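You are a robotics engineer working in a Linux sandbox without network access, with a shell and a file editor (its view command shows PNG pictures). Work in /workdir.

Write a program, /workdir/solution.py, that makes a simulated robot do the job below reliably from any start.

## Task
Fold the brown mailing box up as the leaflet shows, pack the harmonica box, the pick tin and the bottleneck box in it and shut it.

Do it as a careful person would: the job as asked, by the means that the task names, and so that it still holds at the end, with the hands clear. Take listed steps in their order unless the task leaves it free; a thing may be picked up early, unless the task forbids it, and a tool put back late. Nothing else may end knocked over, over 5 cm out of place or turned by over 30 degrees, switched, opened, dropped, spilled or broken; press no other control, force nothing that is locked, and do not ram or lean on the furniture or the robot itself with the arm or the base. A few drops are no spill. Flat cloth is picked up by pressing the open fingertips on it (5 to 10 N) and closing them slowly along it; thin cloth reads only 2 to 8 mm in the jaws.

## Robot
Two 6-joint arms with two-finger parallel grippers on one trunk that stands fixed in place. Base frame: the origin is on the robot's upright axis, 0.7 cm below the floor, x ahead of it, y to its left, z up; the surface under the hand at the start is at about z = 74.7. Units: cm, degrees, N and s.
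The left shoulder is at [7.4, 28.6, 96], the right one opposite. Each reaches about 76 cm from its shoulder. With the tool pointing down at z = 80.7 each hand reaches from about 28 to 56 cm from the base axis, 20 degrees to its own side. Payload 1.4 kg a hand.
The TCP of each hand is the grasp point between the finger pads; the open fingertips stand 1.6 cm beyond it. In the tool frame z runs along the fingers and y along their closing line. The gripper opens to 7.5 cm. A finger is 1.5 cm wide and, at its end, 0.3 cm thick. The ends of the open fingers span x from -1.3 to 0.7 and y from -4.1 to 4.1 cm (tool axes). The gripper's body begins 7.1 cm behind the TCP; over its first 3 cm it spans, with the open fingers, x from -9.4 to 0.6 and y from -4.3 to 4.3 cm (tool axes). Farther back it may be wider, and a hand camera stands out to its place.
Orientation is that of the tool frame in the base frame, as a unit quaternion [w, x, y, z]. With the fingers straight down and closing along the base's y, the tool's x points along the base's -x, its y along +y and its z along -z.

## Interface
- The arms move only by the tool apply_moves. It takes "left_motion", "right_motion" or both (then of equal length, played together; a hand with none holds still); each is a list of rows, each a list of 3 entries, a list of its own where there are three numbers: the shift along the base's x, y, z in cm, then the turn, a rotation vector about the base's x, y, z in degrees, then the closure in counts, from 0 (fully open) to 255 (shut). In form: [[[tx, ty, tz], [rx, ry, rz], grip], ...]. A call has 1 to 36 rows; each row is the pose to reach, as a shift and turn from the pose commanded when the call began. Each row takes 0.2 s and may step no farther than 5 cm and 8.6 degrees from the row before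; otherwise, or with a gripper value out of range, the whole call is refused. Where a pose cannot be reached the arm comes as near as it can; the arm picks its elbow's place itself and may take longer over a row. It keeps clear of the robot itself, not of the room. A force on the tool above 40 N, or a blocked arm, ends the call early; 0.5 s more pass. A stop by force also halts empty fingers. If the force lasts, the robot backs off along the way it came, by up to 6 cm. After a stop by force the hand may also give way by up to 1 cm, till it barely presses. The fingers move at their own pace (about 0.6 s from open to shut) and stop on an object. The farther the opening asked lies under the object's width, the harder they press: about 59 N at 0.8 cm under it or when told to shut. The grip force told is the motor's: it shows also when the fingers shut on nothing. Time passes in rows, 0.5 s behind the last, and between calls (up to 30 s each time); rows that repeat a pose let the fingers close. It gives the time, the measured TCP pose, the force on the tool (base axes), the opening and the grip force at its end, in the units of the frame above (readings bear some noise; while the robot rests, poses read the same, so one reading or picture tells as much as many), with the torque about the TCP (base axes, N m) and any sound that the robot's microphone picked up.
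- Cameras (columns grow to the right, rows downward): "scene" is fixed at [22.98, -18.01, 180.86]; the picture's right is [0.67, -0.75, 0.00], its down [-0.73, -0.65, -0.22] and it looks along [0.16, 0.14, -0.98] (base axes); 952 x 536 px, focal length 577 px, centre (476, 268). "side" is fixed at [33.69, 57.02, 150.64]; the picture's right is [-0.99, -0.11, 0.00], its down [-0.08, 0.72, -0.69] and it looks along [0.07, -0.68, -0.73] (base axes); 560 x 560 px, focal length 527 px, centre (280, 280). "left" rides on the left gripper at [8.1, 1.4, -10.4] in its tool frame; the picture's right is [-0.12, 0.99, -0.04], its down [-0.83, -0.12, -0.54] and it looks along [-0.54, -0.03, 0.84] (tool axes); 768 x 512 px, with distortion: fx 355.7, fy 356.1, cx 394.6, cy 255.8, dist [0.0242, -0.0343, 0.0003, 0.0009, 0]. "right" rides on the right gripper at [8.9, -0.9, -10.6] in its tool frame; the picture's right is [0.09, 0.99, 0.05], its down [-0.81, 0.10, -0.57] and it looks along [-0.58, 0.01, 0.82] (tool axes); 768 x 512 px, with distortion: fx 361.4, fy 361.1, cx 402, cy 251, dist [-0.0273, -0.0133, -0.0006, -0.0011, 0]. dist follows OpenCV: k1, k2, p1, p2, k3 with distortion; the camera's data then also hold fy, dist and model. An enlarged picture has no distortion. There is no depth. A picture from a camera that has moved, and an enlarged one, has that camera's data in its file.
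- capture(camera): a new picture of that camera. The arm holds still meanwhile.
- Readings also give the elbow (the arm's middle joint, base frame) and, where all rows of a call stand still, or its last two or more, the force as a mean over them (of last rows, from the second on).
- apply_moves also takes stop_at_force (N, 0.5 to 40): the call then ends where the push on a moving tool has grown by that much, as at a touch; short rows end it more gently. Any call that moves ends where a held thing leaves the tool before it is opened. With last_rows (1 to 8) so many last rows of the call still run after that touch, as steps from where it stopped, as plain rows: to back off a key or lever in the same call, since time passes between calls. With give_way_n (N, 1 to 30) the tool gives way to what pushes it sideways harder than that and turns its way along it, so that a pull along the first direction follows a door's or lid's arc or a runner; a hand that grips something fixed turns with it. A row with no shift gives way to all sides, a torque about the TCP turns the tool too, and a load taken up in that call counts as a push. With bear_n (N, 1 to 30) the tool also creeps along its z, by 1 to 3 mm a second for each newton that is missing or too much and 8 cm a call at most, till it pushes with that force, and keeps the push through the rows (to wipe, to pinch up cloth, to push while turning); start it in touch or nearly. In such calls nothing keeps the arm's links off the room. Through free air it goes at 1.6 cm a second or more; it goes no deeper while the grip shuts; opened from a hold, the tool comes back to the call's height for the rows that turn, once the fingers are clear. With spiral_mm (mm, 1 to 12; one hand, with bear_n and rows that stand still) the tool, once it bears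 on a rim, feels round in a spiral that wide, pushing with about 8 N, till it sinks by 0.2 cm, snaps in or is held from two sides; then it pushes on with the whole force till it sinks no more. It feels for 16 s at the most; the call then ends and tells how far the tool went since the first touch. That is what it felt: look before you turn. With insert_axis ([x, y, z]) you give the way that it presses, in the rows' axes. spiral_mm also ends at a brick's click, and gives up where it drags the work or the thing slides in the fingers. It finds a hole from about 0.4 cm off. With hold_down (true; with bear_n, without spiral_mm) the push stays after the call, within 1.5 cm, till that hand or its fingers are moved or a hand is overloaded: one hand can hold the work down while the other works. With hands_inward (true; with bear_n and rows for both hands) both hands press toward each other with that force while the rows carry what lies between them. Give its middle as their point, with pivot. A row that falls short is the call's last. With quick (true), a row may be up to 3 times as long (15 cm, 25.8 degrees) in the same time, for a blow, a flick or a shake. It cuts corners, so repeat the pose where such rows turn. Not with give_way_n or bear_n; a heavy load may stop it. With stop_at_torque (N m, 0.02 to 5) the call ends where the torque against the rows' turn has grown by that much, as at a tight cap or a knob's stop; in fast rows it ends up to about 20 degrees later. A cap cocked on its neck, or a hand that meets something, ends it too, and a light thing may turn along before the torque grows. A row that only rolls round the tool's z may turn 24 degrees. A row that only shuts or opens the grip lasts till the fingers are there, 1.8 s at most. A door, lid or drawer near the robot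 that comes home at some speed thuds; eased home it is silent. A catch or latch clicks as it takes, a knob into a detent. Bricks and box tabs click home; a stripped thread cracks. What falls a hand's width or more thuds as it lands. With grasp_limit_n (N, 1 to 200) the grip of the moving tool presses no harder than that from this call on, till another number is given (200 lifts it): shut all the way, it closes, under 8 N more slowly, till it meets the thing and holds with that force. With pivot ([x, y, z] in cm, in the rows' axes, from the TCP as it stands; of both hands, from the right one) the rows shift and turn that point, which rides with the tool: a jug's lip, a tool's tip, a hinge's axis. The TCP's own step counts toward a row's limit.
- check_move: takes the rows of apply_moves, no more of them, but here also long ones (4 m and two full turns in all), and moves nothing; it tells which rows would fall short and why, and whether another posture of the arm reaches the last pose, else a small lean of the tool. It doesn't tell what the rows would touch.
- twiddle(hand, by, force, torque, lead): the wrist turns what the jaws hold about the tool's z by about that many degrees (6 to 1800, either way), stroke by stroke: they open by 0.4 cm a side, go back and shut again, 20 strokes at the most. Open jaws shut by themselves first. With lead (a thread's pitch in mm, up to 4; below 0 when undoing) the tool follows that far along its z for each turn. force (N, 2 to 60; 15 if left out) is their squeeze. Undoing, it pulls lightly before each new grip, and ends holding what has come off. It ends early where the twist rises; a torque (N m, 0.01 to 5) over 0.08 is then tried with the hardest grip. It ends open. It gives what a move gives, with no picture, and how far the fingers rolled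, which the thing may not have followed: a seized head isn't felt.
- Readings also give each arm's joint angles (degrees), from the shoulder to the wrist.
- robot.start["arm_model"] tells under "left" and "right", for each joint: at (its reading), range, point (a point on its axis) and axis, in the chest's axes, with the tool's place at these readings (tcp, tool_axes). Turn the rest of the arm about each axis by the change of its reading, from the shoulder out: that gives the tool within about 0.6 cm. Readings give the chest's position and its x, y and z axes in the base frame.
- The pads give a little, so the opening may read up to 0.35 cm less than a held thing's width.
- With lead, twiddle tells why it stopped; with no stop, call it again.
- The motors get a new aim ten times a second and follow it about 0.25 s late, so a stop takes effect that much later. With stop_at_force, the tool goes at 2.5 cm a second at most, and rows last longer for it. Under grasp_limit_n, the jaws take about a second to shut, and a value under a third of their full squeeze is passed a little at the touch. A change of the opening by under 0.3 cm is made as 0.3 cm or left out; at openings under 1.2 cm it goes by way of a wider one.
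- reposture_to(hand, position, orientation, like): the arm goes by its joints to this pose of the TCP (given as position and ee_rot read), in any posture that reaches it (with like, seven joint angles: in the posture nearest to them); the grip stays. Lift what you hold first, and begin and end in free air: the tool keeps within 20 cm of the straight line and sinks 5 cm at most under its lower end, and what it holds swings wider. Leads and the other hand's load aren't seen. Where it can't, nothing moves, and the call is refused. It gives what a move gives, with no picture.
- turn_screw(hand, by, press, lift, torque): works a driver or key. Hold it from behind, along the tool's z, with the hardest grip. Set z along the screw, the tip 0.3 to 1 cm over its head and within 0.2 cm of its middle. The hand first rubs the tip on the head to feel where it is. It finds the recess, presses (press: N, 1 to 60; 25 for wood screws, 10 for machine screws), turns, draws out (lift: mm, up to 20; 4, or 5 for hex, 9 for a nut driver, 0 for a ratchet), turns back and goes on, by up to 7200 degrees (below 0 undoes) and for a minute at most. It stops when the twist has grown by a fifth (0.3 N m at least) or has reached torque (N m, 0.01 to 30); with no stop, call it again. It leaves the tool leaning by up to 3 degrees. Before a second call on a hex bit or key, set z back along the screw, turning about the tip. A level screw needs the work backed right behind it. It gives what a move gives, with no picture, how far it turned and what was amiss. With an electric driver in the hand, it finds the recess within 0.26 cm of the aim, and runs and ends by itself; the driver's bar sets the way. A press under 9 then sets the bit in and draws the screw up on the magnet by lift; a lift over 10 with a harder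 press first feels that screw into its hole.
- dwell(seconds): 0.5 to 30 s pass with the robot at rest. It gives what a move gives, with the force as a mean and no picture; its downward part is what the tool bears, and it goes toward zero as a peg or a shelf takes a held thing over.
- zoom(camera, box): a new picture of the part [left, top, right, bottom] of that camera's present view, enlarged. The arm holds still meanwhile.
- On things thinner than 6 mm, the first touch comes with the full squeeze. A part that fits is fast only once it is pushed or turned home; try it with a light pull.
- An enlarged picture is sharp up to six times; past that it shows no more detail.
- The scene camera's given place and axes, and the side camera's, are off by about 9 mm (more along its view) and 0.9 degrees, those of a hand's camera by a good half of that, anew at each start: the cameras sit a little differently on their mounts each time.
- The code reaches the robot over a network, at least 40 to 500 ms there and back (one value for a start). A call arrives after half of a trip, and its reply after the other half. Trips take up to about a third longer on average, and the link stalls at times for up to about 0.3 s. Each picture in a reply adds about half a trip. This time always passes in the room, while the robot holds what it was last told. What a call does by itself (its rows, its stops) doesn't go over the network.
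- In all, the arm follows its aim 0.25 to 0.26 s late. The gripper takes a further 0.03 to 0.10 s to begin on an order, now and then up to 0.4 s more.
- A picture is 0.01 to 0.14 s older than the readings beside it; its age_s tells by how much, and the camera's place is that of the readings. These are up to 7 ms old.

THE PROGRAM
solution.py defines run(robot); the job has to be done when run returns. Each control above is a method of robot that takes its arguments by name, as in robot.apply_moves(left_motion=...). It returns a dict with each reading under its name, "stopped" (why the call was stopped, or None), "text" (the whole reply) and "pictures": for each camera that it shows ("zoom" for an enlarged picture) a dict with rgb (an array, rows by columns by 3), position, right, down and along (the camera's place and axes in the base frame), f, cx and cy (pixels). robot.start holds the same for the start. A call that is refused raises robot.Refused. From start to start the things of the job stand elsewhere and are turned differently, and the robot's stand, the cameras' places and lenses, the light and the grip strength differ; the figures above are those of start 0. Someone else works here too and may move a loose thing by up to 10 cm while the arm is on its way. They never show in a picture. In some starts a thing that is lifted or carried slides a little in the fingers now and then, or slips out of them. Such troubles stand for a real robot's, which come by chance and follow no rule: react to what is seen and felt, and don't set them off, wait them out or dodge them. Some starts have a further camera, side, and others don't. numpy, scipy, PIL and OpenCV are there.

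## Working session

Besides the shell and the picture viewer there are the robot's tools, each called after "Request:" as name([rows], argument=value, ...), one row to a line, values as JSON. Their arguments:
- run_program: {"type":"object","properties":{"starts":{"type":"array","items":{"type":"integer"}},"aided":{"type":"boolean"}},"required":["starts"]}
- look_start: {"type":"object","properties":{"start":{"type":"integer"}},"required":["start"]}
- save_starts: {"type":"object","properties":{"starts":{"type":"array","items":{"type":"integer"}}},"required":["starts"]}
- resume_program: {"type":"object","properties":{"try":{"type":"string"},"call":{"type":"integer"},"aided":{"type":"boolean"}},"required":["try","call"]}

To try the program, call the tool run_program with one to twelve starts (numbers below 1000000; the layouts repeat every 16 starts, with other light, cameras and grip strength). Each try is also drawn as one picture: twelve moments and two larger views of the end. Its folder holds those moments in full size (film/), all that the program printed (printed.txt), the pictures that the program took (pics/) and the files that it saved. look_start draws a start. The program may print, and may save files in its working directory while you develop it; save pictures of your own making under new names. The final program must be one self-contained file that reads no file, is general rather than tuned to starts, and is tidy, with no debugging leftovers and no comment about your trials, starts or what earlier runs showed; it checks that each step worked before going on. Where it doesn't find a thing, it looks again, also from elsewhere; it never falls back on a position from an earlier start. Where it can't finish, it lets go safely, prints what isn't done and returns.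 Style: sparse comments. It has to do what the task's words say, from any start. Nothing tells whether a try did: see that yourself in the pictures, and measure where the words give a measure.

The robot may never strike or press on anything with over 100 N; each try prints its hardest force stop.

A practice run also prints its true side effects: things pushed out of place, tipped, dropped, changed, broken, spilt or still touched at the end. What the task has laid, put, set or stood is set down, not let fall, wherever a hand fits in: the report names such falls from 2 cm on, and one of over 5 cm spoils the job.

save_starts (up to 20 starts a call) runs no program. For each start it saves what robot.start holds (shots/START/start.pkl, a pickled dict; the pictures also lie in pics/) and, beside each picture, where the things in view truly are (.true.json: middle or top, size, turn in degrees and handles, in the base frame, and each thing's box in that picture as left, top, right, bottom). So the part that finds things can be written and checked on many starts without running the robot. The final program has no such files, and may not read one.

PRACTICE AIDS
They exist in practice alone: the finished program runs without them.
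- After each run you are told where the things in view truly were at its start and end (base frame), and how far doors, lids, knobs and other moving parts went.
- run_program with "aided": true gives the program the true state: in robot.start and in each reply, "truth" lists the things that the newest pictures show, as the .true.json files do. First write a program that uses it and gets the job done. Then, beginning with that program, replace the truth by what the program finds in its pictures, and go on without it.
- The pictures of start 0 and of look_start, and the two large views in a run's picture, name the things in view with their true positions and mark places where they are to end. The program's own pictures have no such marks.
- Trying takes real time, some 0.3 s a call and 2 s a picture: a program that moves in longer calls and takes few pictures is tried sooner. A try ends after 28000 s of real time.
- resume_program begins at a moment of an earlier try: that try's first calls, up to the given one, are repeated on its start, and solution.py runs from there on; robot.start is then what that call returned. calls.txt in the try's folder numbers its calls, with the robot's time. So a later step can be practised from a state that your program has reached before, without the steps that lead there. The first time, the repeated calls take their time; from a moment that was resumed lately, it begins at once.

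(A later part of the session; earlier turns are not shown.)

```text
truly, at the start (base frame, cm): brown mailing box middle [41.3, 11.0, 74.8], turned 160.0 degrees; harmonica box middle [72.6, -12.1, 76.9], turned 165.0 degrees; brown mailing box inside top [41.2, 10.8, 75.0], turned 160.0 degrees; pick tin middle [74.0, -19.9, 76.6], turned -129.0 degrees; bottleneck box middle [74.0, -28.2, 77.1], turned -24.0 degrees; brown mailing box right side middle [30.8, 14.9, 74.8], turned to -0.0 degrees (shut 90.0, open 0.0); brown mailing box right back ear middle [26.7, 4.0, 74.8], turned to 0.0 degrees (shut 90.0, open 0.0); brown mailing box back wall middle [37.2, 0.0, 74.8], turned to -0.0 degrees (shut 90.0, open 0.0); brown mailing box right front ear middle [34.9, 25.9, 74.8], turned to -0.0 degrees (shut 90.0, open 0.0); brown mailing box right lid wing middle [23.6, -7.3, 74.8], turned to 0.0 degrees (shut 90.0, open 0.0); brown mailing box front wall middle [45.4, 22.0, 74.8], turned to -0.0 degrees (shut 90.0, open 0.0); brown mailing box lid middle [33.3, -10.5, 74.8], turned to -0.0 degrees (shut 90.0, open 0.0); teal band t-shirt middle [44.1, -51.4, 77.9], its own corners (two of the hem, then the upper outer ends) [[36.2, -52.2, 74.8], [43.4, -51.0, 74.8], [49.5, -61.0, 74.8], [38.2, -44.0, 74.8]], the middle of its top edge [52.6, -53.2, 75.2], 20% lying open; brown mailing box left side middle [51.8, 7.1, 74.8], turned to -0.0 degrees (shut 90.0, open 0.0); brown mailing box left back ear middle [47.7, -3.9, 74.8], turned to 0.0 degrees (shut 90.0, open 0.0); brown mailing box wall top middle [46.4, 24.7, 74.8], turned to -0.0 degrees (shut 90.0, open 0.0)
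truly, at the end (base frame, cm): brown mailing box middle [42.5, 6.8, 74.8], turned 170.0 degrees; harmonica box middle [41.2, 3.2, 76.3], turned 170.0 degrees; brown mailing box inside top [42.4, 6.6, 75.0], turned 170.0 degrees; pick tin middle [67.6, -23.6, 76.5], turned -119.0 degrees; bottleneck box middle [40.6, 10.1, 76.5], turned -10.0 degrees; teal band t-shirt middle [44.1, -51.4, 77.9], its own corners (two of the hem, then the upper outer ends) [[36.2, -52.2, 74.8], [43.4, -51.0, 74.8], [49.5, -61.0, 74.8], [38.2, -44.0, 74.8]], the middle of its top edge [52.6, -53.2, 75.2], 20% lying open; brown mailing box lid flap middle [37.4, -21.2, 88.6], turned to 53.8 degrees (shut 90.0, open 0.0)
truly, parts that move: brown mailing box right side turns from 90 (shut) to 0 (open) degrees: -0 at the start, -0 to 141.1 on the way, 88.6 at the end; brown mailing box right back ear turns from 90 (shut) to 0 (open) degrees: 0 at the start, -13.5 to 150.3 on the way, 85.7 at the end; brown mailing box back wall turns from 90 (shut) to 0 (open) degrees: -0 at the start, -2.5 to 87.8 on the way, 32.5 at the end; brown mailing box right front ear turns from 90 (shut) to 0 (open) degrees: -0 at the start, -13.5 to 131.1 on the way, 89.9 at the end; brown mailing box right lid wing turns from 90 (shut) to 0 (open) degrees: 0 at the start, 0 to 154 on the way, 91.6 at the end; brown mailing box front wall turns from 90 (shut) to 0 (open) degrees: -0 at the start, -0 to 93.3 on the way, 89.5 at the end; brown mailing box lid turns from 90 (shut) to 0 (open) degrees: -0 at the start, -1.4 to 10.5 on the way, -1.4 at the end; brown mailing box left side turns from 90 (shut) to 0 (open) degrees: -0 at the start, -0 to 142.9 on the way, 88.8 at the end
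Not done: pack the three things, shut the lid (the box has no room for the pick tin).

start 15: the program ran to its end; ended at 724 s after 397 calls; force stops 2, the hardest at 40 N; side effects: none; picture: runs/085_start15/film.png
truly, at the start (base frame, cm): brown mailing box middle [28.7, 8.4, 74.3], turned 176.0 degrees; harmonica box middle [53.8, -2.1, 76.3], turned -169.0 degrees; brown mailing box inside top [28.7, 8.2, 74.4], turned 176.0 degrees; pick tin middle [56.7, -7.8, 76.2], turned -61.0 degrees; bottleneck box middle [57.7, -16.8, 76.6], turned 84.0 degrees; brown mailing box lid middle [27.1, -14.5, 74.3], turned to 0.0 degrees (shut 90.0, open 0.0); brown mailing box front wall middle [29.5, 20.1, 74.3], turned to -0.0 degrees (shut 90.0, open 0.0); brown mailing box wall top middle [29.7, 23.0, 74.3], turned to -0.0 degrees (shut 90.0, open 0.0); brown mailing box left lid wing middle [37.2, -15.5, 74.3], turned to 0.0 degrees (shut 90.0, open 0.0); brown mailing box lid flap middle [26.3, -25.2, 74.3], turned to 0.0 degrees (shut 90.0, open 0.0); brown mailing box left front ear middle [40.7, 19.3, 74.3], turned to -0.0 degrees (shut 90.0, open 0.0); brown mailing box inner wall middle [29.9, 25.8, 74.3], turned to 0.0 degrees (shut 90.0, open 0.0); brown mailing box left side middle [39.9, 7.6, 74.3], turned to 0.0 degrees (shut 90.0, open 0.0); brown mailing box back wall middle [27.9, -3.3, 74.3], turned to -0.0 degrees (shut 90.0, open 0.0); brown mailing box right lid wing middle [16.9, -14.1, 74.3], turned to 0.0 degrees (shut 90.0, open 0.0); brown mailing box right front ear middle [18.4, 20.9, 74.3], turned to -0.0 degrees (shut 90.0, open 0.0)
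truly, at the end (base frame, cm): brown mailing box middle [35.7, 5.2, 74.3], turned 170.0 degrees; harmonica box middle [53.8, -2.1, 76.3], turned -169.0 degrees; brown mailing box inside top [35.7, 5.0, 74.4], turned 170.0 degrees; pick tin middle [56.7, -7.9, 76.2], turned -61.0 degrees; bottleneck box middle [57.7, -16.8, 76.6], turned 84.0 degrees; teal band t-shirt middle [28.4, -49.9, 77.3], its own corners (two of the hem, then the upper outer ends) [[20.5, -50.4, 74.3], [27.7, -49.5, 74.3], [33.4, -59.7, 74.2], [22.9, -42.2, 74.2]], the middle of its top edge [36.8, -52.1, 74.6], 20% lying open; brown mailing box lid flap middle [30.0, -28.0, 74.3], turned to 0.1 degrees (shut 90.0, open 0.0); folded teal t-shirt middle [54.2, -58.8, 77.1]; folded teal t-shirt middle [53.6, -58.2, 75.1]
truly, parts that move: brown mailing box lid turns from 90 (shut) to 0 (open) degrees: 0 at the start, -0.2 to 9.6 on the way, 0 at the end; brown mailing box front wall turns from 90 (shut) to 0 (open) degrees: -0 at the start, -0.1 to 100.7 on the way, 9.1 at the end; brown mailing box wall top turns from 90 (shut) to 0 (open) degrees: -0 at the start, -0 to 155.2 on the way, 155.1 at the end; brown mailing box left lid wing turns from 90 (shut) to 0 (open) degrees: 0 at the start, 0 to 0.4 on the way, 0.4 at the end; brown mailing box lid flap turns from 90 (shut) to 0 (open) degrees: 0 at the start, 0 to 0.1 on the way, 0.1 at the end; brown mailing box left front ear turns from 90 (shut) to 0 (open) degrees: -0 at the start, -16.5 to 136.7 on the way, 115.4 at the end; brown mailing box inner wall turns from 90 (shut) to 0 (open) degrees: 0 at the start, -2.6 to 24.7 on the way, 19.9 at the end; brown mailing box left side turns from 90 (shut) to 0 (open) degrees: 0 at the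 start, 0 to 142 on the way, 80.1 at the end
Not done: roll the front wall, fold up the back wall, fold the wings and the flap, pack the three things, shut the lid (the tabs have not clicked).

start 5: the program ran to its end; ended at 331 s after 179 calls; force stops 0; side effects: none; picture: runs/085_start5/film.png
truly, at the start (base frame, cm): brown mailing box middle [45.8, 26.3, 73.3], turned 28.0 degrees; harmonica box middle [64.6, 2.2, 75.2], turned 137.0 degrees; brown mailing box inside top [45.8, 26.5, 73.5], turned 28.0 degrees; pick tin middle [61.9, -6.6, 75.1], turned -110.0 degrees; bottleneck box middle [54.8, -8.4, 75.6], turned 73.0 degrees; brown mailing box left side middle [36.0, 21.0, 73.3], turned to 0.0 degrees (shut 90.0, open 0.0); brown mailing box left back ear middle [30.5, 31.3, 73.3], turned to 0.0 degrees (shut 90.0, open 0.0); brown mailing box left front ear middle [41.5, 10.7, 73.3], turned to -0.0 degrees (shut 90.0, open 0.0); brown mailing box back wall middle [40.3, 36.7, 73.3], turned to -0.0 degrees (shut 90.0, open 0.0); brown mailing box front wall middle [51.4, 16.0, 73.3], turned to -0.0 degrees (shut 90.0, open 0.0); brown mailing box left lid wing middle [25.9, 42.0, 73.3], turned to 0.0 degrees (shut 90.0, open 0.0); brown mailing box wall top middle [52.7, 13.5, 73.3], turned to -0.0 degrees (shut 90.0, open 0.0); brown mailing box inner wall middle [54.1, 10.9, 73.3], turned to -0.0 degrees (shut 90.0, open 0.0); brown mailing box lid middle [35.0, 46.6, 73.3], turned to 0.0 degrees (shut 90.0, open 0.0); brown mailing box right side middle [55.7, 31.6, 73.3], turned to 0.0 degrees (shut 90.0, open 0.0); order board middle [60.1, -4.6, 73.6], turned -41.0 degrees
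truly, at the end (base frame, cm): brown mailing box middle [38.2, -1.4, 73.3], turned -1.0 degrees; harmonica box middle [64.7, 1.8, 75.2], turned 140.0 degrees; brown mailing box inside top [38.2, -1.2, 73.5], turned -1.0 degrees; pick tin middle [62.4, -7.1, 75.1], turned -107.0 degrees; bottleneck box middle [55.4, -9.3, 75.6], turned 76.0 degrees; teal band t-shirt middle [44.8, -38.9, 76.3], its own corners (two of the hem, then the upper outer ends) [[37.0, -40.1, 73.3], [44.1, -38.6, 73.3], [50.6, -48.3, 73.3], [38.7, -31.7, 73.3]], the middle of its top edge [53.4, -40.5, 73.7], 20% lying open; brown mailing box lid flap middle [38.7, 32.3, 73.3], turned to 0.0 degrees (shut 90.0, open 0.0); brown mailing box left lid wing middle [28.4, 22.0, 73.3], turned to 0.1 degrees (shut 90.0, open 0.0)
truly, parts that move: brown mailing box left side turns from 90 (shut) to 0 (open) degrees: 0 at the start, 0 to 140.4 on the way, 83.3 at the end; brown mailing box left back ear turns from 90 (shut) to 0 (open) degrees: 0 at the start, -12.1 to 0 on the way, -0.7 at the end; brown mailing box left front ear turns from 90 (shut) to 0 (open) degrees: -0 at the start, -12.1 to -0 on the way, -0.7 at the end; brown mailing box back wall turns from 90 (shut) to 0 (open) degrees: -0 at the start, -0.2 to 0.1 on the way, -0 at the end; brown mailing box front wall turns from 90 (shut) to 0 (open) degrees: -0 at the start, -0 to 0.4 on the way, 0.4 at the end; brown mailing box left lid wing turns from 90 (shut) to 0 (open) degrees: 0 at the start, 0 to 0.1 on the way, 0.1 at the end; brown mailing box wall top turns from 90 (shut) to 0 (open) degrees: -0 at the start, -0 to 0.3 on the way, 0.2 at the end; brown mailing box inner wall turns from 90 (shut) to 0 (open) degrees: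 -0 at the start, -0 to 0.1 on the way, 0.1 at the end
Not done: fold in the ears, roll the front wall, fold up the back wall, fold the wings and the flap, pack the three things, shut the lid (the front ear+ stays at 26 degrees).
```

```bash
cd /workdir && ls && wc -l src/* && ls runs | tail -15
```

```text
__pycache__
dd
dev.py
dry.py
e1.py
e2.py
e3.py
e4.py
e5.py
e6.py
e7.py
e8.py
e9.py
ed.py
exp
fmap.py
lg
ll
mk.py
mk.sh
mv.py
old
pics
pk.py
pp
py
refit.py
runs
shots
solution.py
src
start0
t1.py
t2.py
t3.py
t4.py
t5.py
t6.py
t7.py
t8.py
tmp
tools.py
u.py
   190 src/arm.py
   123 src/base.py
    96 src/belief.py
   128 src/devlib.py
   139 src/devrig.py
   249 src/find.py
   487 src/job.py
   164 src/model.py
   309 src/pack.py
   257 src/plan.py
   165 src/rig.py
   121 src/view.py
  2428 total
084_start6
084_start8
084_start9
085_start0
085_start1
085_start10
085_start11
085_start13
085_start15
085_start2
085_start3
085_start5
085_start6
085_start8
085_start9
```

```bash
cd /workdir && cat src/job.py
```

```text
# ---------------------------------------------------------------- folding

WALL, LID = PANELS['front'].reach, PANELS['lid'].reach
PRESS = 26
BROKEN, RAISED, TIPPED = 7, 38, 48


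def kept(angle):
    """The angle that a crease springs back to."""
    return 0.59 * angle


def flap_of(name, tilt, best=0):
    """A flap's length and the ways to set a hand across its crease."""
    span = 6 if 'side' in name else 4
    return PANELS[name].reach, grips(steps(-span, span, 2), np.linspace(-tilt, tilt, 5), lambda x, t: abs(x - best) / (20 if best else 50) + abs(t) / tilt / 3)


def ear_grips(crease):
    up = np.sign(crease[2, 0])
    return grips([0.85 * up], up * np.arange(-135, -44, 15), lambda x, t: abs(abs(t) - 90) / 150)


def closing(angle, length=LID):
    """A finger behind the lid when that stands at this angle from the table. Past upright the other one backs the box."""
    back = min(angle - np.interp(angle, [20, 60], [0, 10]), 90)
    tilt, opening = np.interp(angle, [20, 100], [-45, -35]), np.interp(angle, [100, 120], [0, 7.4])
    bite = np.interp(angle, [50, 100, 125], [2, 5.5, 8.6]) if angle < 125 else length + np.interp(angle, [150, 157], [5, 5.8]) / cosd(angle)
    along = max(angle, 104 + tilt)
    out, up = WALL * heading(back) + length * heading(angle) - bite * heading(along) + 0.2 * heading(angle - 90)
    return Stage(spot(out, up, tilt) @ shifted(y=opening / 2), opening, {'back': back, 'lid': angle - back})


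def righting(back, lid):
    """A finger low on a lid that has sprung open, so that it rights the back wall and hardly bends the lid."""
    out, up = WALL * heading(back) + 2.2 * heading(back + lid - 5)
    return Stage(spot(out, up, -35) @ shifted(y=3.7), 7.4, {'back': back, 'lid': lid})


def tucking(angle, flap, tilt=-30):
    """The jaws round the lid's front edge, one fingertip on the flap and one on the lid, seen from the front crease."""
    out, up = V(-18.3, WALL + HALF_CARD) + LID * heading(180 - angle) + 2.7 * heading(183 - angle - flap)
    return Stage(spot(out, up, tilt) @ shifted(y=-2.2), 4.4, {'back': 90, 'lid': angle - 90, 'flap': flap})


FRONT_PANELS = lineage('inner') + ['front ear+', 'front ear-']
ROLLED = {**dict.fromkeys(lineage('front ear+') + lineage('front ear-'), 89), 'front': 90, 'top': 80, 'inner': 100}
SPRUNG = [{'front': front, 'top': top, 'inner': inner, 'side+': sides, 'side-': sides}
          for front, sides in ((56, 78), (88, 66)) for top, inner in ((8, 5), (52, 8), (48, 65))]
SHUT = dict(back=89, lid=92, flap=86)
AJAR = [dict(zip(SHUT, angles)) for angles in ((86, 81, 88), (87, 86, 42), (56, 55, 52), (54, 38, 56))]
MIDDLE_GRIPS = grips((-1.5, 0, 1.5), range(-40, 41, 10), lambda x, t: abs(x) / 20 + abs(t) / 100)
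FRONT_GRIP = spot(-0.33, 1.8)
WALL_GRIP, WALL_STOP = spot(-0.33, 3.4), spot(0.2, 3.8, -40)
ON_LID = spot(-0.3, 6.1, 10) @ shifted(y=-2.2)


class Work:
    """A hand set for a stroke."""

    def __init__(self, rig, stroke, arm, grip):
        self.rig, self.stroke, self.arm, self.grip = rig, stroke, arm, grip
        self.helper = self.held = None

    @property
    def base(self):
        return self.rig.box.T @ self.stroke.base

    def at(self, T):
        return self.base @ T @ self.grip

    @property
    def before(self):
        return self.at(self.stroke.stages[0].T) @ shifted(z=-self.stroke.back_off)

    @property
    def now(self):
        return inv(self.base) @ self.arm.pose @ inv(self.grip)

    @property
    def height(self):
        return -self.now[2, 3]

    def on(self, box):
        """Where a hand that holds the box is when the box lies so."""
        return box.frames()['floor'] @ self.held

    def push(self, out, up, lever=(0, 0, 0)):
        R = self.base[:3, :3]
        return force(R @ V(0, out, -up), R @ lever)

    def arrive(self):
        self.rig.travel(self.arm, self.before, self.stroke.stages[0].opening)

    def follow(self, path, **options):
        if not self.rig.move(self.arm, path, **options):
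            raise Mishap('the %s hand was stopped' % self.arm.name)
        if self.rig.holder and self.rig.holder.arm.empty:
            raise Mishap('the box has slipped')

    def move(self, path, **options):
        self.follow([(None if w[0] is None else self.at(w[0]), *w[1:]) for w in path], **options)

    def go(self, T=None, opening=None, push=None, **options):
        self.move([(T, opening, push)], **options)

    def leave(self, opening):
        self.go(None, opening, NO_PUSH)
        self.rig.go(self.arm, self.arm.aim @ shifted(z=-self.stroke.back_off), step=2)


class Folder(Finder):
    misses = 0

    @property
    def holder(self):
        return self.left.holding or self.right.holding

    def begin(self, *strokes):
        """Slides the box to where one of these strokes can be made, if need be, and sets a hand for it."""
        def rate(box):
            return self.choose(strokes, box).score
        first_hold = self.holder
        for _ in range(4 * bool(self.walls())):
            score = rate(self.box) * (self.lid_room(self.box.T) > 0.3)
            goal = score < FAIR and self.place_for(rate, score)
            if goal:
                self.carry(goal.way)
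            elif score < FAIR / 2 and first_hold and self.holder is first_hold:
                self.change_hold(strokes[0])
            else:
                break
        return self.set_hands(self.choose(strokes, self.box))

    def set_hands(self, option):
        """Brings a hand before its stroke, and the other to the box if the stroke needs that."""
        _, _, stroke, arm, grip, hold = option
        if arm is None:
            raise Trouble('no hand reaches')
        work, planned = Work(self, stroke, arm, grip), self.box.T
        work.arrive()
        if isinstance(stroke.helper, Stroke):
            work.helper = Work(self, stroke.helper, self.other(arm), hold)
            work.helper.arrive()
            self.look([work.helper.arm.name])
        elif not stroke.helper:
            self.park(self.other(arm))
        if not self.look([arm.name]):
            self.review(arm)
        if norm(between(planned, self.box.T) / [4, 4, 4, 1, 1, 1]) > 2:
            raise Mishap('the box has moved')
        if hold is not None and not work.helper:
            self.steady(self.other(arm), hold)
        self.home_in(arm, work.before)
        return work

    def break_crease(self, name):
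        """One fingertip pins the blank while the other catches the flap's edge, and the hand rolls over the first."""
        def rolled(angle, width):
            return spot(reach - width, 0.3, angle) @ shifted(y=width / 2 - angle / 120)

        def pinning(lever, angle=0):
            return work.push(0, -PRESS, -lever * lean(angle)[:3, 1])
        reach, ways = flap_of(name, 15, 3 * (self.misses % 2))
        astride = Stage(spot(reach / 2 - 0.4, HALF_CARD, (-3, -1, -5)[self.misses % 3]), reach + 2.2, press=PRESS)
        work = self.begin(Stroke(self.box.crease(name), [astride, Stage(rolled(32, 6), 6, {name: 38}, press=PRESS)],
                                 ways, [name], 1.6))
        self.expect({name: 14})
        work.move([(astride.T,), (None, None, pinning(0))], step=1)
        work.move([(None, reach + 2.2 - 0.9 * lever, pinning(lever)) for lever in steps(0.5, 2.5, 0.4)], rest=1, grasp_limit_n=14)
        width = work.arm.opening
        here = shifted(*(work.now - rolled(0, width))[:2, 3])
        work.move([(here @ rolled(a, width), reach - 1, pinning(width / 2, a)) for a in 34 * steps(0, 1, 0.04) ** 2.5], rest=3)
        work.leave(FULL_OPENING)
        self.review(work.arm)
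        self.misses = self.misses + 1 if self.box[name] < BROKEN else 0

    def stand_up(self, name, angle):
        """Shuts the jaws on a slightly raised flap, which stands it up, and leans it on to `angle`."""
        reach, ways = flap_of(name, 30)
        edge = reach * cosd(self.box[name])
        down = spot(edge + 0.7, 0, -3) @ shifted(y=-3.5)
        work = self.begin(Stroke(self.box.crease(name), [Stage(down, 7, press=8), Stage(on_flap(angle, 2.5), 0.3, {name: angle})],
                                 ways, [name], 3.5))
        self.expect({name: kept(angle) - 6})
        work.move([(down, None, work.push(0, -4)), (spot(edge / 2 - 0.8, 0, -3), edge, work.push(0, -7))], step=1, grasp_limit_n=55)
        path = [(spot(np.interp(w, [0, 2.8, 5], [0.5, 2.4, 1.7]), np.interp(w, [0, 3], [1.6, 0])), w * (w > 1.2)) for w in steps(edge, 0, 0.45)]
        work.move(path)
        work.go(spot(0, 2.0), 0, work.push(0, -2), rest=4)
        radius = work.height
        path = [(on_flap(a, radius),) for a in steps(90, angle, 7)]
        work.move(path, rest=3)
        work.move(path[::-1])
        edge = reach * cosd(kept(angle))
        work.go(spot(edge / 2, radius), edge + 2.5)
        work.leave(edge + 2.5)
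        self.review(work.arm, 1.5)

    def overbend(self, name, angle):
        """One fingertip pins the blank while the other shuts and draws a raised flap far past upright."""
        def bending(a):
            tilt = min((a - start) * 0.8, 34, (187 - a) * 0.8)
            width = (pin * cosd(tilt) + reach * cosd(a - tilt) + HALF_CARD if a < 90 + tilt
                     else (pin * sind(a) + HALF_CARD * (1 + cosd(a))) / sind(a - tilt))
            return Stage(spot(-pin, HALF_CARD, tilt) @ shifted(y=width / 2), width, {name: a}, press=24)

        def pressing(stage):
            return stage.T, stage.opening, work.push(-3, -stage.press, -stage.T[:3, 1] * stage.opening / 2)
        reach, ways = flap_of(name, 20)
        start = self.box[name]
        pin = min(7.2 - reach * cosd(start), reach + 0.9, 3.6 if name == 'top' else 6)
        down = Stage(spot(reach * cosd(start) + 0.9, HALF_CARD) @ shifted(y=-3.75), FULL_OPENING)
        work = self.begin(Stroke(self.box.crease(name), [down] + [bending(a) for a in steps(start, angle, 40)], ways, [name], 6))
        self.expect({name: kept(angle) - 3})
        work.move([(shifted(z=-0.5) @ down.T,), (spot(3.75 - pin, 0.6),)], step=1.5)
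        path = [pressing(bending(a)) for a in steps(start, angle, 8)]
        work.move(path, step=1, rest=5, grasp_limit_n=30)
        self.hold()
        work.move(path[:len(path) // 4:-1], step=1)
        work.go(shifted(y=0.7) @ bending(start + 20).T, FULL_OPENING, NO_PUSH)
        work.leave(FULL_OPENING)
        self.review(work.arm)

    def walls(self):
        return [name for name in ('side+', 'side-', 'front') if self.box[name] > (80 if name == 'front' else RAISED)]

    def wall_holds(self, floors, bends=None):
        """The strokes that take a wall and go with the floor through these places, which bend creases by `bends`."""
        box, strokes = self.box, []
        for name in self.walls():
            edge, grip = WALL * cosd(box[name]), FRONT_GRIP if name == 'front' else on_flap(88, 1.8)
            stages = [Stage(spot(edge / 2 + grip[1, 3], 1.6), abs(edge) + 3)]
            stages += [Stage(grip, 1 if bends else 4, bend, floor) for floor, bend in zip(floors, bends or itertools.repeat({}))]
            ways = grips((-6.9, -5, -2.6, 0, 2.6, 5, 6.9), range(-54, 55, 9), lambda x, t: abs(t) / 200)
            strokes += [Stroke(box.crease(name), stages, ways, FRONT_PANELS if name == 'front' else [name], 5.5)]
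        return strokes

    def take(self, work):
        """The hand takes a wall by its faces and keeps it."""
        work.go(work.stroke.stages[0].T, step=1.5)
        work.go(work.stroke.stages[1].T, 0, grasp_limit_n=55, rest=4)
        work.held = work.stroke.base @ shifted(z=1.8 - work.height) @ work.stroke.stages[1].T @ work.grip
        work.arm.holding = work
        return work

    def release(self, work):
        work.arm.holding = None
        work.leave(4.5)
        self.review(work.arm, 1.5)

    def rock(self, work, name, first, last):
        """Tips the held box over a crease, which the table then bends."""
        work.follow([(self.box.T @ PANELS[name].bent(-tip) @ work.held, None, force(-min(tip / 4, 4) * EZ))
                     for tip in steps(first, last, 5)], rest=2)

    def carry(self, whole_way):
        """Slides the box through these places, in as many holds as it takes. A tipped box is set upright meanwhile."""
        holder, way, tip = self.holder, whole_way, self.box['tip']
        while not holder:
            option = self.choose(self.wall_holds([inv(self.box.T) @ box.T for box in [self.box] + way[::-3]]), self.box)
            if option.score > FAIR or len(way) < 2:
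                break
            way = way[:len(way) * 3 // 4]
        work = holder or self.take(self.set_hands(option))
        self.park(self.other(work.arm))
        if tip > 5:
            self.lay_lid(0)
        work.held = inv(self.box.T) @ work.arm.aim if holder else work.held
        self.move(work.arm, [(box.T @ work.held,) for box in way], step=1.6, turn=3.5)
        end = work.arm.aim
        self.home_in(work.arm, end, 0.4)
        self.belief.x[[0, 1, 3]] += between(self.box.T, end @ inv(work.held))[[3, 4, 2]]
        if holder:
            self.review(work.arm, 1.5)
        else:
            self.release(work)
        if tip > 5:
            self.lay_lid(TIPPED)
        if len(way) < len(whole_way):
            self.carry(whole_way[len(way):])

    def fold_ear(self, name, angle):
        start, side = self.box[name], PANELS[name].parent
        base = self.box.but({side: 88}).crease(name)
        around = Stage(shifted(z=3.6 * cosd(self.box[side])) @ on_flap(start, 4.3), 4)
        stages = [Stage(on_flap(a, 4.3), 0.3, {name: a, side: 88}) for a in np.linspace(start, angle, 6)]
        work = self.begin(Stroke(base, [around] + stages, ear_grips(base), [name], 4, NAMES))
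        self.expect({name: kept(angle)})
        work.go(around.T, step=1.5)
        work.go(None, 0, grasp_limit_n=20)
        work.move([(on_flap(a, 4.3),) for a in steps(start, angle, 7)], rest=5)
        self.hold()
        work.move([(on_flap(a, 4.3),) for a in steps(angle, kept(angle), 7)])
        work.leave(3)
        self.review(work.arm, 0.3)

    def tipping(self, name):
        tips = (0, 20, 38, 55)
        return self.wall_holds([PANELS[name].bent(-tip) for tip in tips], [{name: tip} for tip in tips])

    def lift_front(self):
        work = self.take(self.begin(*self.tipping('front')))
        self.expect({'front': 25})
        self.rock(work, 'front', 0, 55)
        self.hold()
        self.rock(work, 'front', 55, 0)
        self.release(work)

    def roll_front(self):
        """The back of a finger lifts the front wall and folds the inner wall over the ears; the jaws press it home."""
        def lifting(front):
            slope = front + fold
            tilt, bite = min(slope / 2 - 55, 0), np.interp(slope, [50, 90], [2.0, 1.5])
            out, up = WALL * heading(front) + 5.53 * heading(slope) - bite * heading(max(slope, 104 + tilt))
            return Stage(spot(out + 0.2, up, tilt), 0, {'front': front})

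        def rolling(slope):
            out, up = V(-0.3, WALL + 0.1) + np.interp(slope, [125, 180], [3.9, 1.3]) * heading(slope)
            opening = np.interp(slope, [95, 145], [0.6, 3.5])
            T = spot(out, up, np.interp(slope, [90, 150], [-10, 0])) @ shifted(y=opening / 2)
            return Stage(T, opening, dict(front=90, top=slope - 90))

        def reached():
            _, out, down = (work.now @ shifted(y=-work.arm.opening / 2))[:3, 3]
            return 90 + atand(-0.3 - out, -down - WALL - 0.1)
        fold = self.box['top'] + self.box['inner']
        fold *= fold > 20
        rise = [lifting(a) for a in steps(self.box['front'], 90, 12)]
        start = rise[0]._replace(T=shifted(0, 1.4, -0.8 * (fold > 0)) @ rise[0].T)
        shut = Stage(spot(-0.33, 1), 1, ROLLED, press=22)
        work = self.begin(Stroke(self.box.crease('front'), [start] + rise[1::2] + [rolling(a) for a in steps(100, 180, 25)] + [shut],
                                 MIDDLE_GRIPS, lineage('inner'), 4, ['floor']))
        self.expect(ROLLED, *SPRUNG)
        work.go(start.T)
        work.move([(s.T, 0, work.push(*2 * heading(s.angles['front'] + fold + 90))) for s in rise], step=1.2)
        for newtons in range(5, 14):
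            slope = reached()
            if slope < 138:
                work.go(*rolling(slope + 15)[:2], work.push(*newtons * heading(slope + 112)), step=1.2)
        for slope, newtons in ((155, 10), (168, 13), (180, 16)):
            work.go(*rolling(slope)[:2], work.push(*newtons * heading(168 + 0.6 * slope)), step=1.2)
        work.go(spot(-0.7, WALL), None, work.push(-3, -12), step=0.4, rest=2)
        self.lock_front(work)

    def press_front(self):
        """Takes hold again of a front wall that is rolled but has not clicked."""
        astride = Stage(spot(-0.33, 1.5), 3, press=22)
        work = self.begin(Stroke(self.box.crease('front'), [astride], MIDDLE_GRIPS, FRONT_PANELS, 5.5))
        self.expect(ROLLED, *SPRUNG)
        work.go(astride.T, step=1.5)
        self.lock_front(work)

    def lock_front(self, work):
        for _ in range(2):
            self.seat_tabs(work)
            if self.clicks:
                self.belief.lock(ROLLED)
                self.outcomes = UNCHANGED
                break
        work.leave(2.5)
        if not self.clicks:
            self.park(self.other(work.arm))
            self.overlook(work.arm, self.box.at(0, -9, 5), 0)
        self.review(work.arm, 0.5)

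    def seat_tabs(self, work):
        """Wedges the inner wall down, squeezes the double wall, and bears on it with an easing grip till the tabs click."""
        for _ in range(5):
            outer = np.interp(work.height, [4.3, 5], [0.3, 1])
            if work.height > 1.8:
                work.go(spot(outer - 1.4, work.height - 0.1), 2.8, work.push(-1, -4))
                work.go(spot(outer / 2 - 1.4, max(work.height - 1.6, 1.5)), outer + 2.8, work.push(0, -7), step=0.8)
        work.go(spot(-0.33, 1.4), 0, work.push(0, -2), step=0.4, rest=6, grasp_limit_n=55)
        if 0.55 < work.arm.opening < 1.15:
            work.go(spot(-0.33, work.height), 0, work.push(0, -28), rest=3)
            for squeeze in (24, 20, 17, 14):
                if not self.clicks and work.height > 0.7:
                    work.go(rest=4, grasp_limit_n=squeeze)
            work.go(None, 0, NO_PUSH)
        work.move([(None, 2), (spot(-0.33, 2.5),)])

    def lid_holds(self):
        """The hand on the front's side takes the box, which leaves the lid to the other."""
        strokes = self.tipping('back')
        for stroke in strokes:
            stroke.costs = stroke.costs + (stroke.poses[:, -1] @ V(0, 0, -15, 1))[:, 1] / 30
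            stroke.only = self.left if cosd(self.box['yaw']) < 0 else self.right
        return strokes

    def take_for_lid(self):
        return self.holder or self.take(self.begin(*self.lid_holds()))

    def change_hold(self, stroke):
        """Takes the box anew, where it suits a stroke of the other hand that the present hold can't bring it to."""
        def rate(box):
            score = self.scores(arm, stroke, was.but({key: box[key] for key in PLACE})).max()
            return score > 0 and min(score, self.choose(holds, box).score)
        was, arm = self.box, self.other(self.holder.arm)
        if was['tip'] > 5:
            self.lay_lid(0)
        self.release(self.holder)
        holds = self.lid_holds()
        goal = self.place_for(rate, 0)
        if goal and goal.way:
            self.carry(goal.way)
        self.take_for_lid()
        if was['tip'] > 5:
            self.lay_lid(TIPPED)

    def lift_back(self):
        holder = self.take_for_lid()
        self.expect({'back': 20})
        self.rock(holder, 'back', 0, 55)
        self.hold()
        self.rock(holder, 'back', 55, 0)
        self.review(holder.arm)

    def push_lid(self, pushes, helper=None):
        """Sets a finger behind the lid, ready to push it through these stages."""
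        out, up = WALL * (heading(self.box['back']) - heading(pushes[0].angles['back']))
        first = Stage(spot(out + 1.5, up - 0.8) @ pushes[0].T, pushes[0].opening)
        return self.begin(Stroke(self.box.crease('back'), [first] + pushes[1:], MIDDLE_GRIPS, lineage('flap'), 3, helper))

    def raise_back(self):
        start, length = self.box['back'] + self.box['lid'], LID + PANELS['flap'].reach
        work = self.push_lid([closing(a, length) for a in steps(start, 98, 18)])
        self.expect({'back': 38, 'lid': 0})
        work.move([(work.stroke.stages[0].T,)] + [(closing(a, length).T,) for a in steps(start, 98, 5)], step=2)
        self.hold()
        work.move([(closing(a, length).T,) for a in steps(98, 28, 5)], step=2)
        work.leave(0)
        self.review(work.arm)

    def lay_lid(self, tip):
        """Tips the held box back so that the lid lies on the table, or with `tip` 0 sets it upright again."""
        holder, was = self.take_for_lid(), self.box['tip']
        self.park(self.other(holder.arm))
        self.expect({'tip': tip, 'back': tip, 'lid': 0} if tip else {'back': 30, 'lid': 0})
        if not tip:
            self.belief.expect('tip', 0, 0.01)
        self.rock(holder, 'back', was, tip)
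        self.review(holder.arm)

    def shut(self):
        """One hand lowers the lid, whose wings go in by themselves. The other holds the box, then tucks in the flap."""
        back, lid, flap = self.box['back'], self.box['lid'], min(self.box['flap'], 60)
        if lid < 25:
            rise, hold = [closing(a) for a in np.linspace(back + lid, 115, 21)], (WALL_GRIP, 2.6)
        else:
            rise, hold = [righting(a, lid) for a in np.linspace(back, 93, 6)], (WALL_STOP, 0)
        low, angle = closing(157), np.clip(back + lid, 160, 166)
        above = tucking(angle - 4, flap)
        holds = [Stage(*hold, stage.angles) for stage in rise[::5]] + [Stage(WALL_STOP, 0, closing(148).angles)]
        holds += [above._replace(T=shifted(z=-2) @ above.T), tucking(169, 99), Stage(ON_LID, 4.4, SHUT)]
        ways = grips((-3, -1.5, 0, 1.5, 3), range(-40, 41, 10), lambda x, t: abs(x) / 20 + abs(t) / 100)
        work = self.push_lid(rise[::5] + [closing(148), low, low, low],
                             Stroke(self.box.crease('front'), holds, ways, FRONT_PANELS + ['flap', 'lid']))
        helper = work.helper
        self.expect(SHUT, *AJAR)
        helper.move([hold, (None, 0, HOLD / 3 * (lid < 25))], step=1.5, rest=3, grasp_limit_n=30)
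        work.move([stage[:2] for stage in work.stroke.stages[:1] + rise], step=2)
        if lid < 25:
            helper.move([(None, 0, NO_PUSH), (shifted(y=-0.7) @ WALL_GRIP, 2.4), (WALL_STOP @ shifted(y=-1.2),)])
        work.move([closing(a)[:2] for a in steps(max(115, 93 + lid), 150, 4)])
        helper.move([(WALL_STOP @ shifted(0, -helper.arm.opening / 2, -2.5),), (spot(6, 6.5, -30), 0)], step=1.5)
        work.move([closing(a)[:2] for a in steps(150, 157, 4)])
        self.home_in(work.arm, work.at(low.T))
        helper.move([(spot(4, 13, -30),), holds[-3][:2]])
        self.home_in(helper.arm, helper.at(holds[-3].T))
        self.tuck(helper, angle, flap)
        work.move([(closing(a).T,) for a in steps(157, 105, 8)])
        work.leave(None)
        self.review(helper.arm, 1.5)

    def tuck(self, work, angle, flap):
        """Bends the flap in and brings the lid down with it. Only if the flap passes the front wall is the lid pressed home."""
        work.go(tucking(angle + 2, flap).T, step=0.7)
        for newtons in (4, 6, 8):
            work.move([(tucking(angle, flap + u * (102 - flap)).T, None, work.push(-newtons * u, -1)) for u in steps(0.2, 1, 0.16)], step=0.7)
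            work.move([(tucking(170, 100, tilt).T, None, work.push(-newtons, -4, (0, -2, 1))) for tilt in (-30, -18)], step=0.7, rest=2)
            if work.height < 7:
                work.go(ON_LID, None, work.push(0, -8, -2.2 * EY), turn=5, rest=4)
                self.hold()
                break
        work.go(spot(4, 12, -30), None, NO_PUSH, step=1.5)
```

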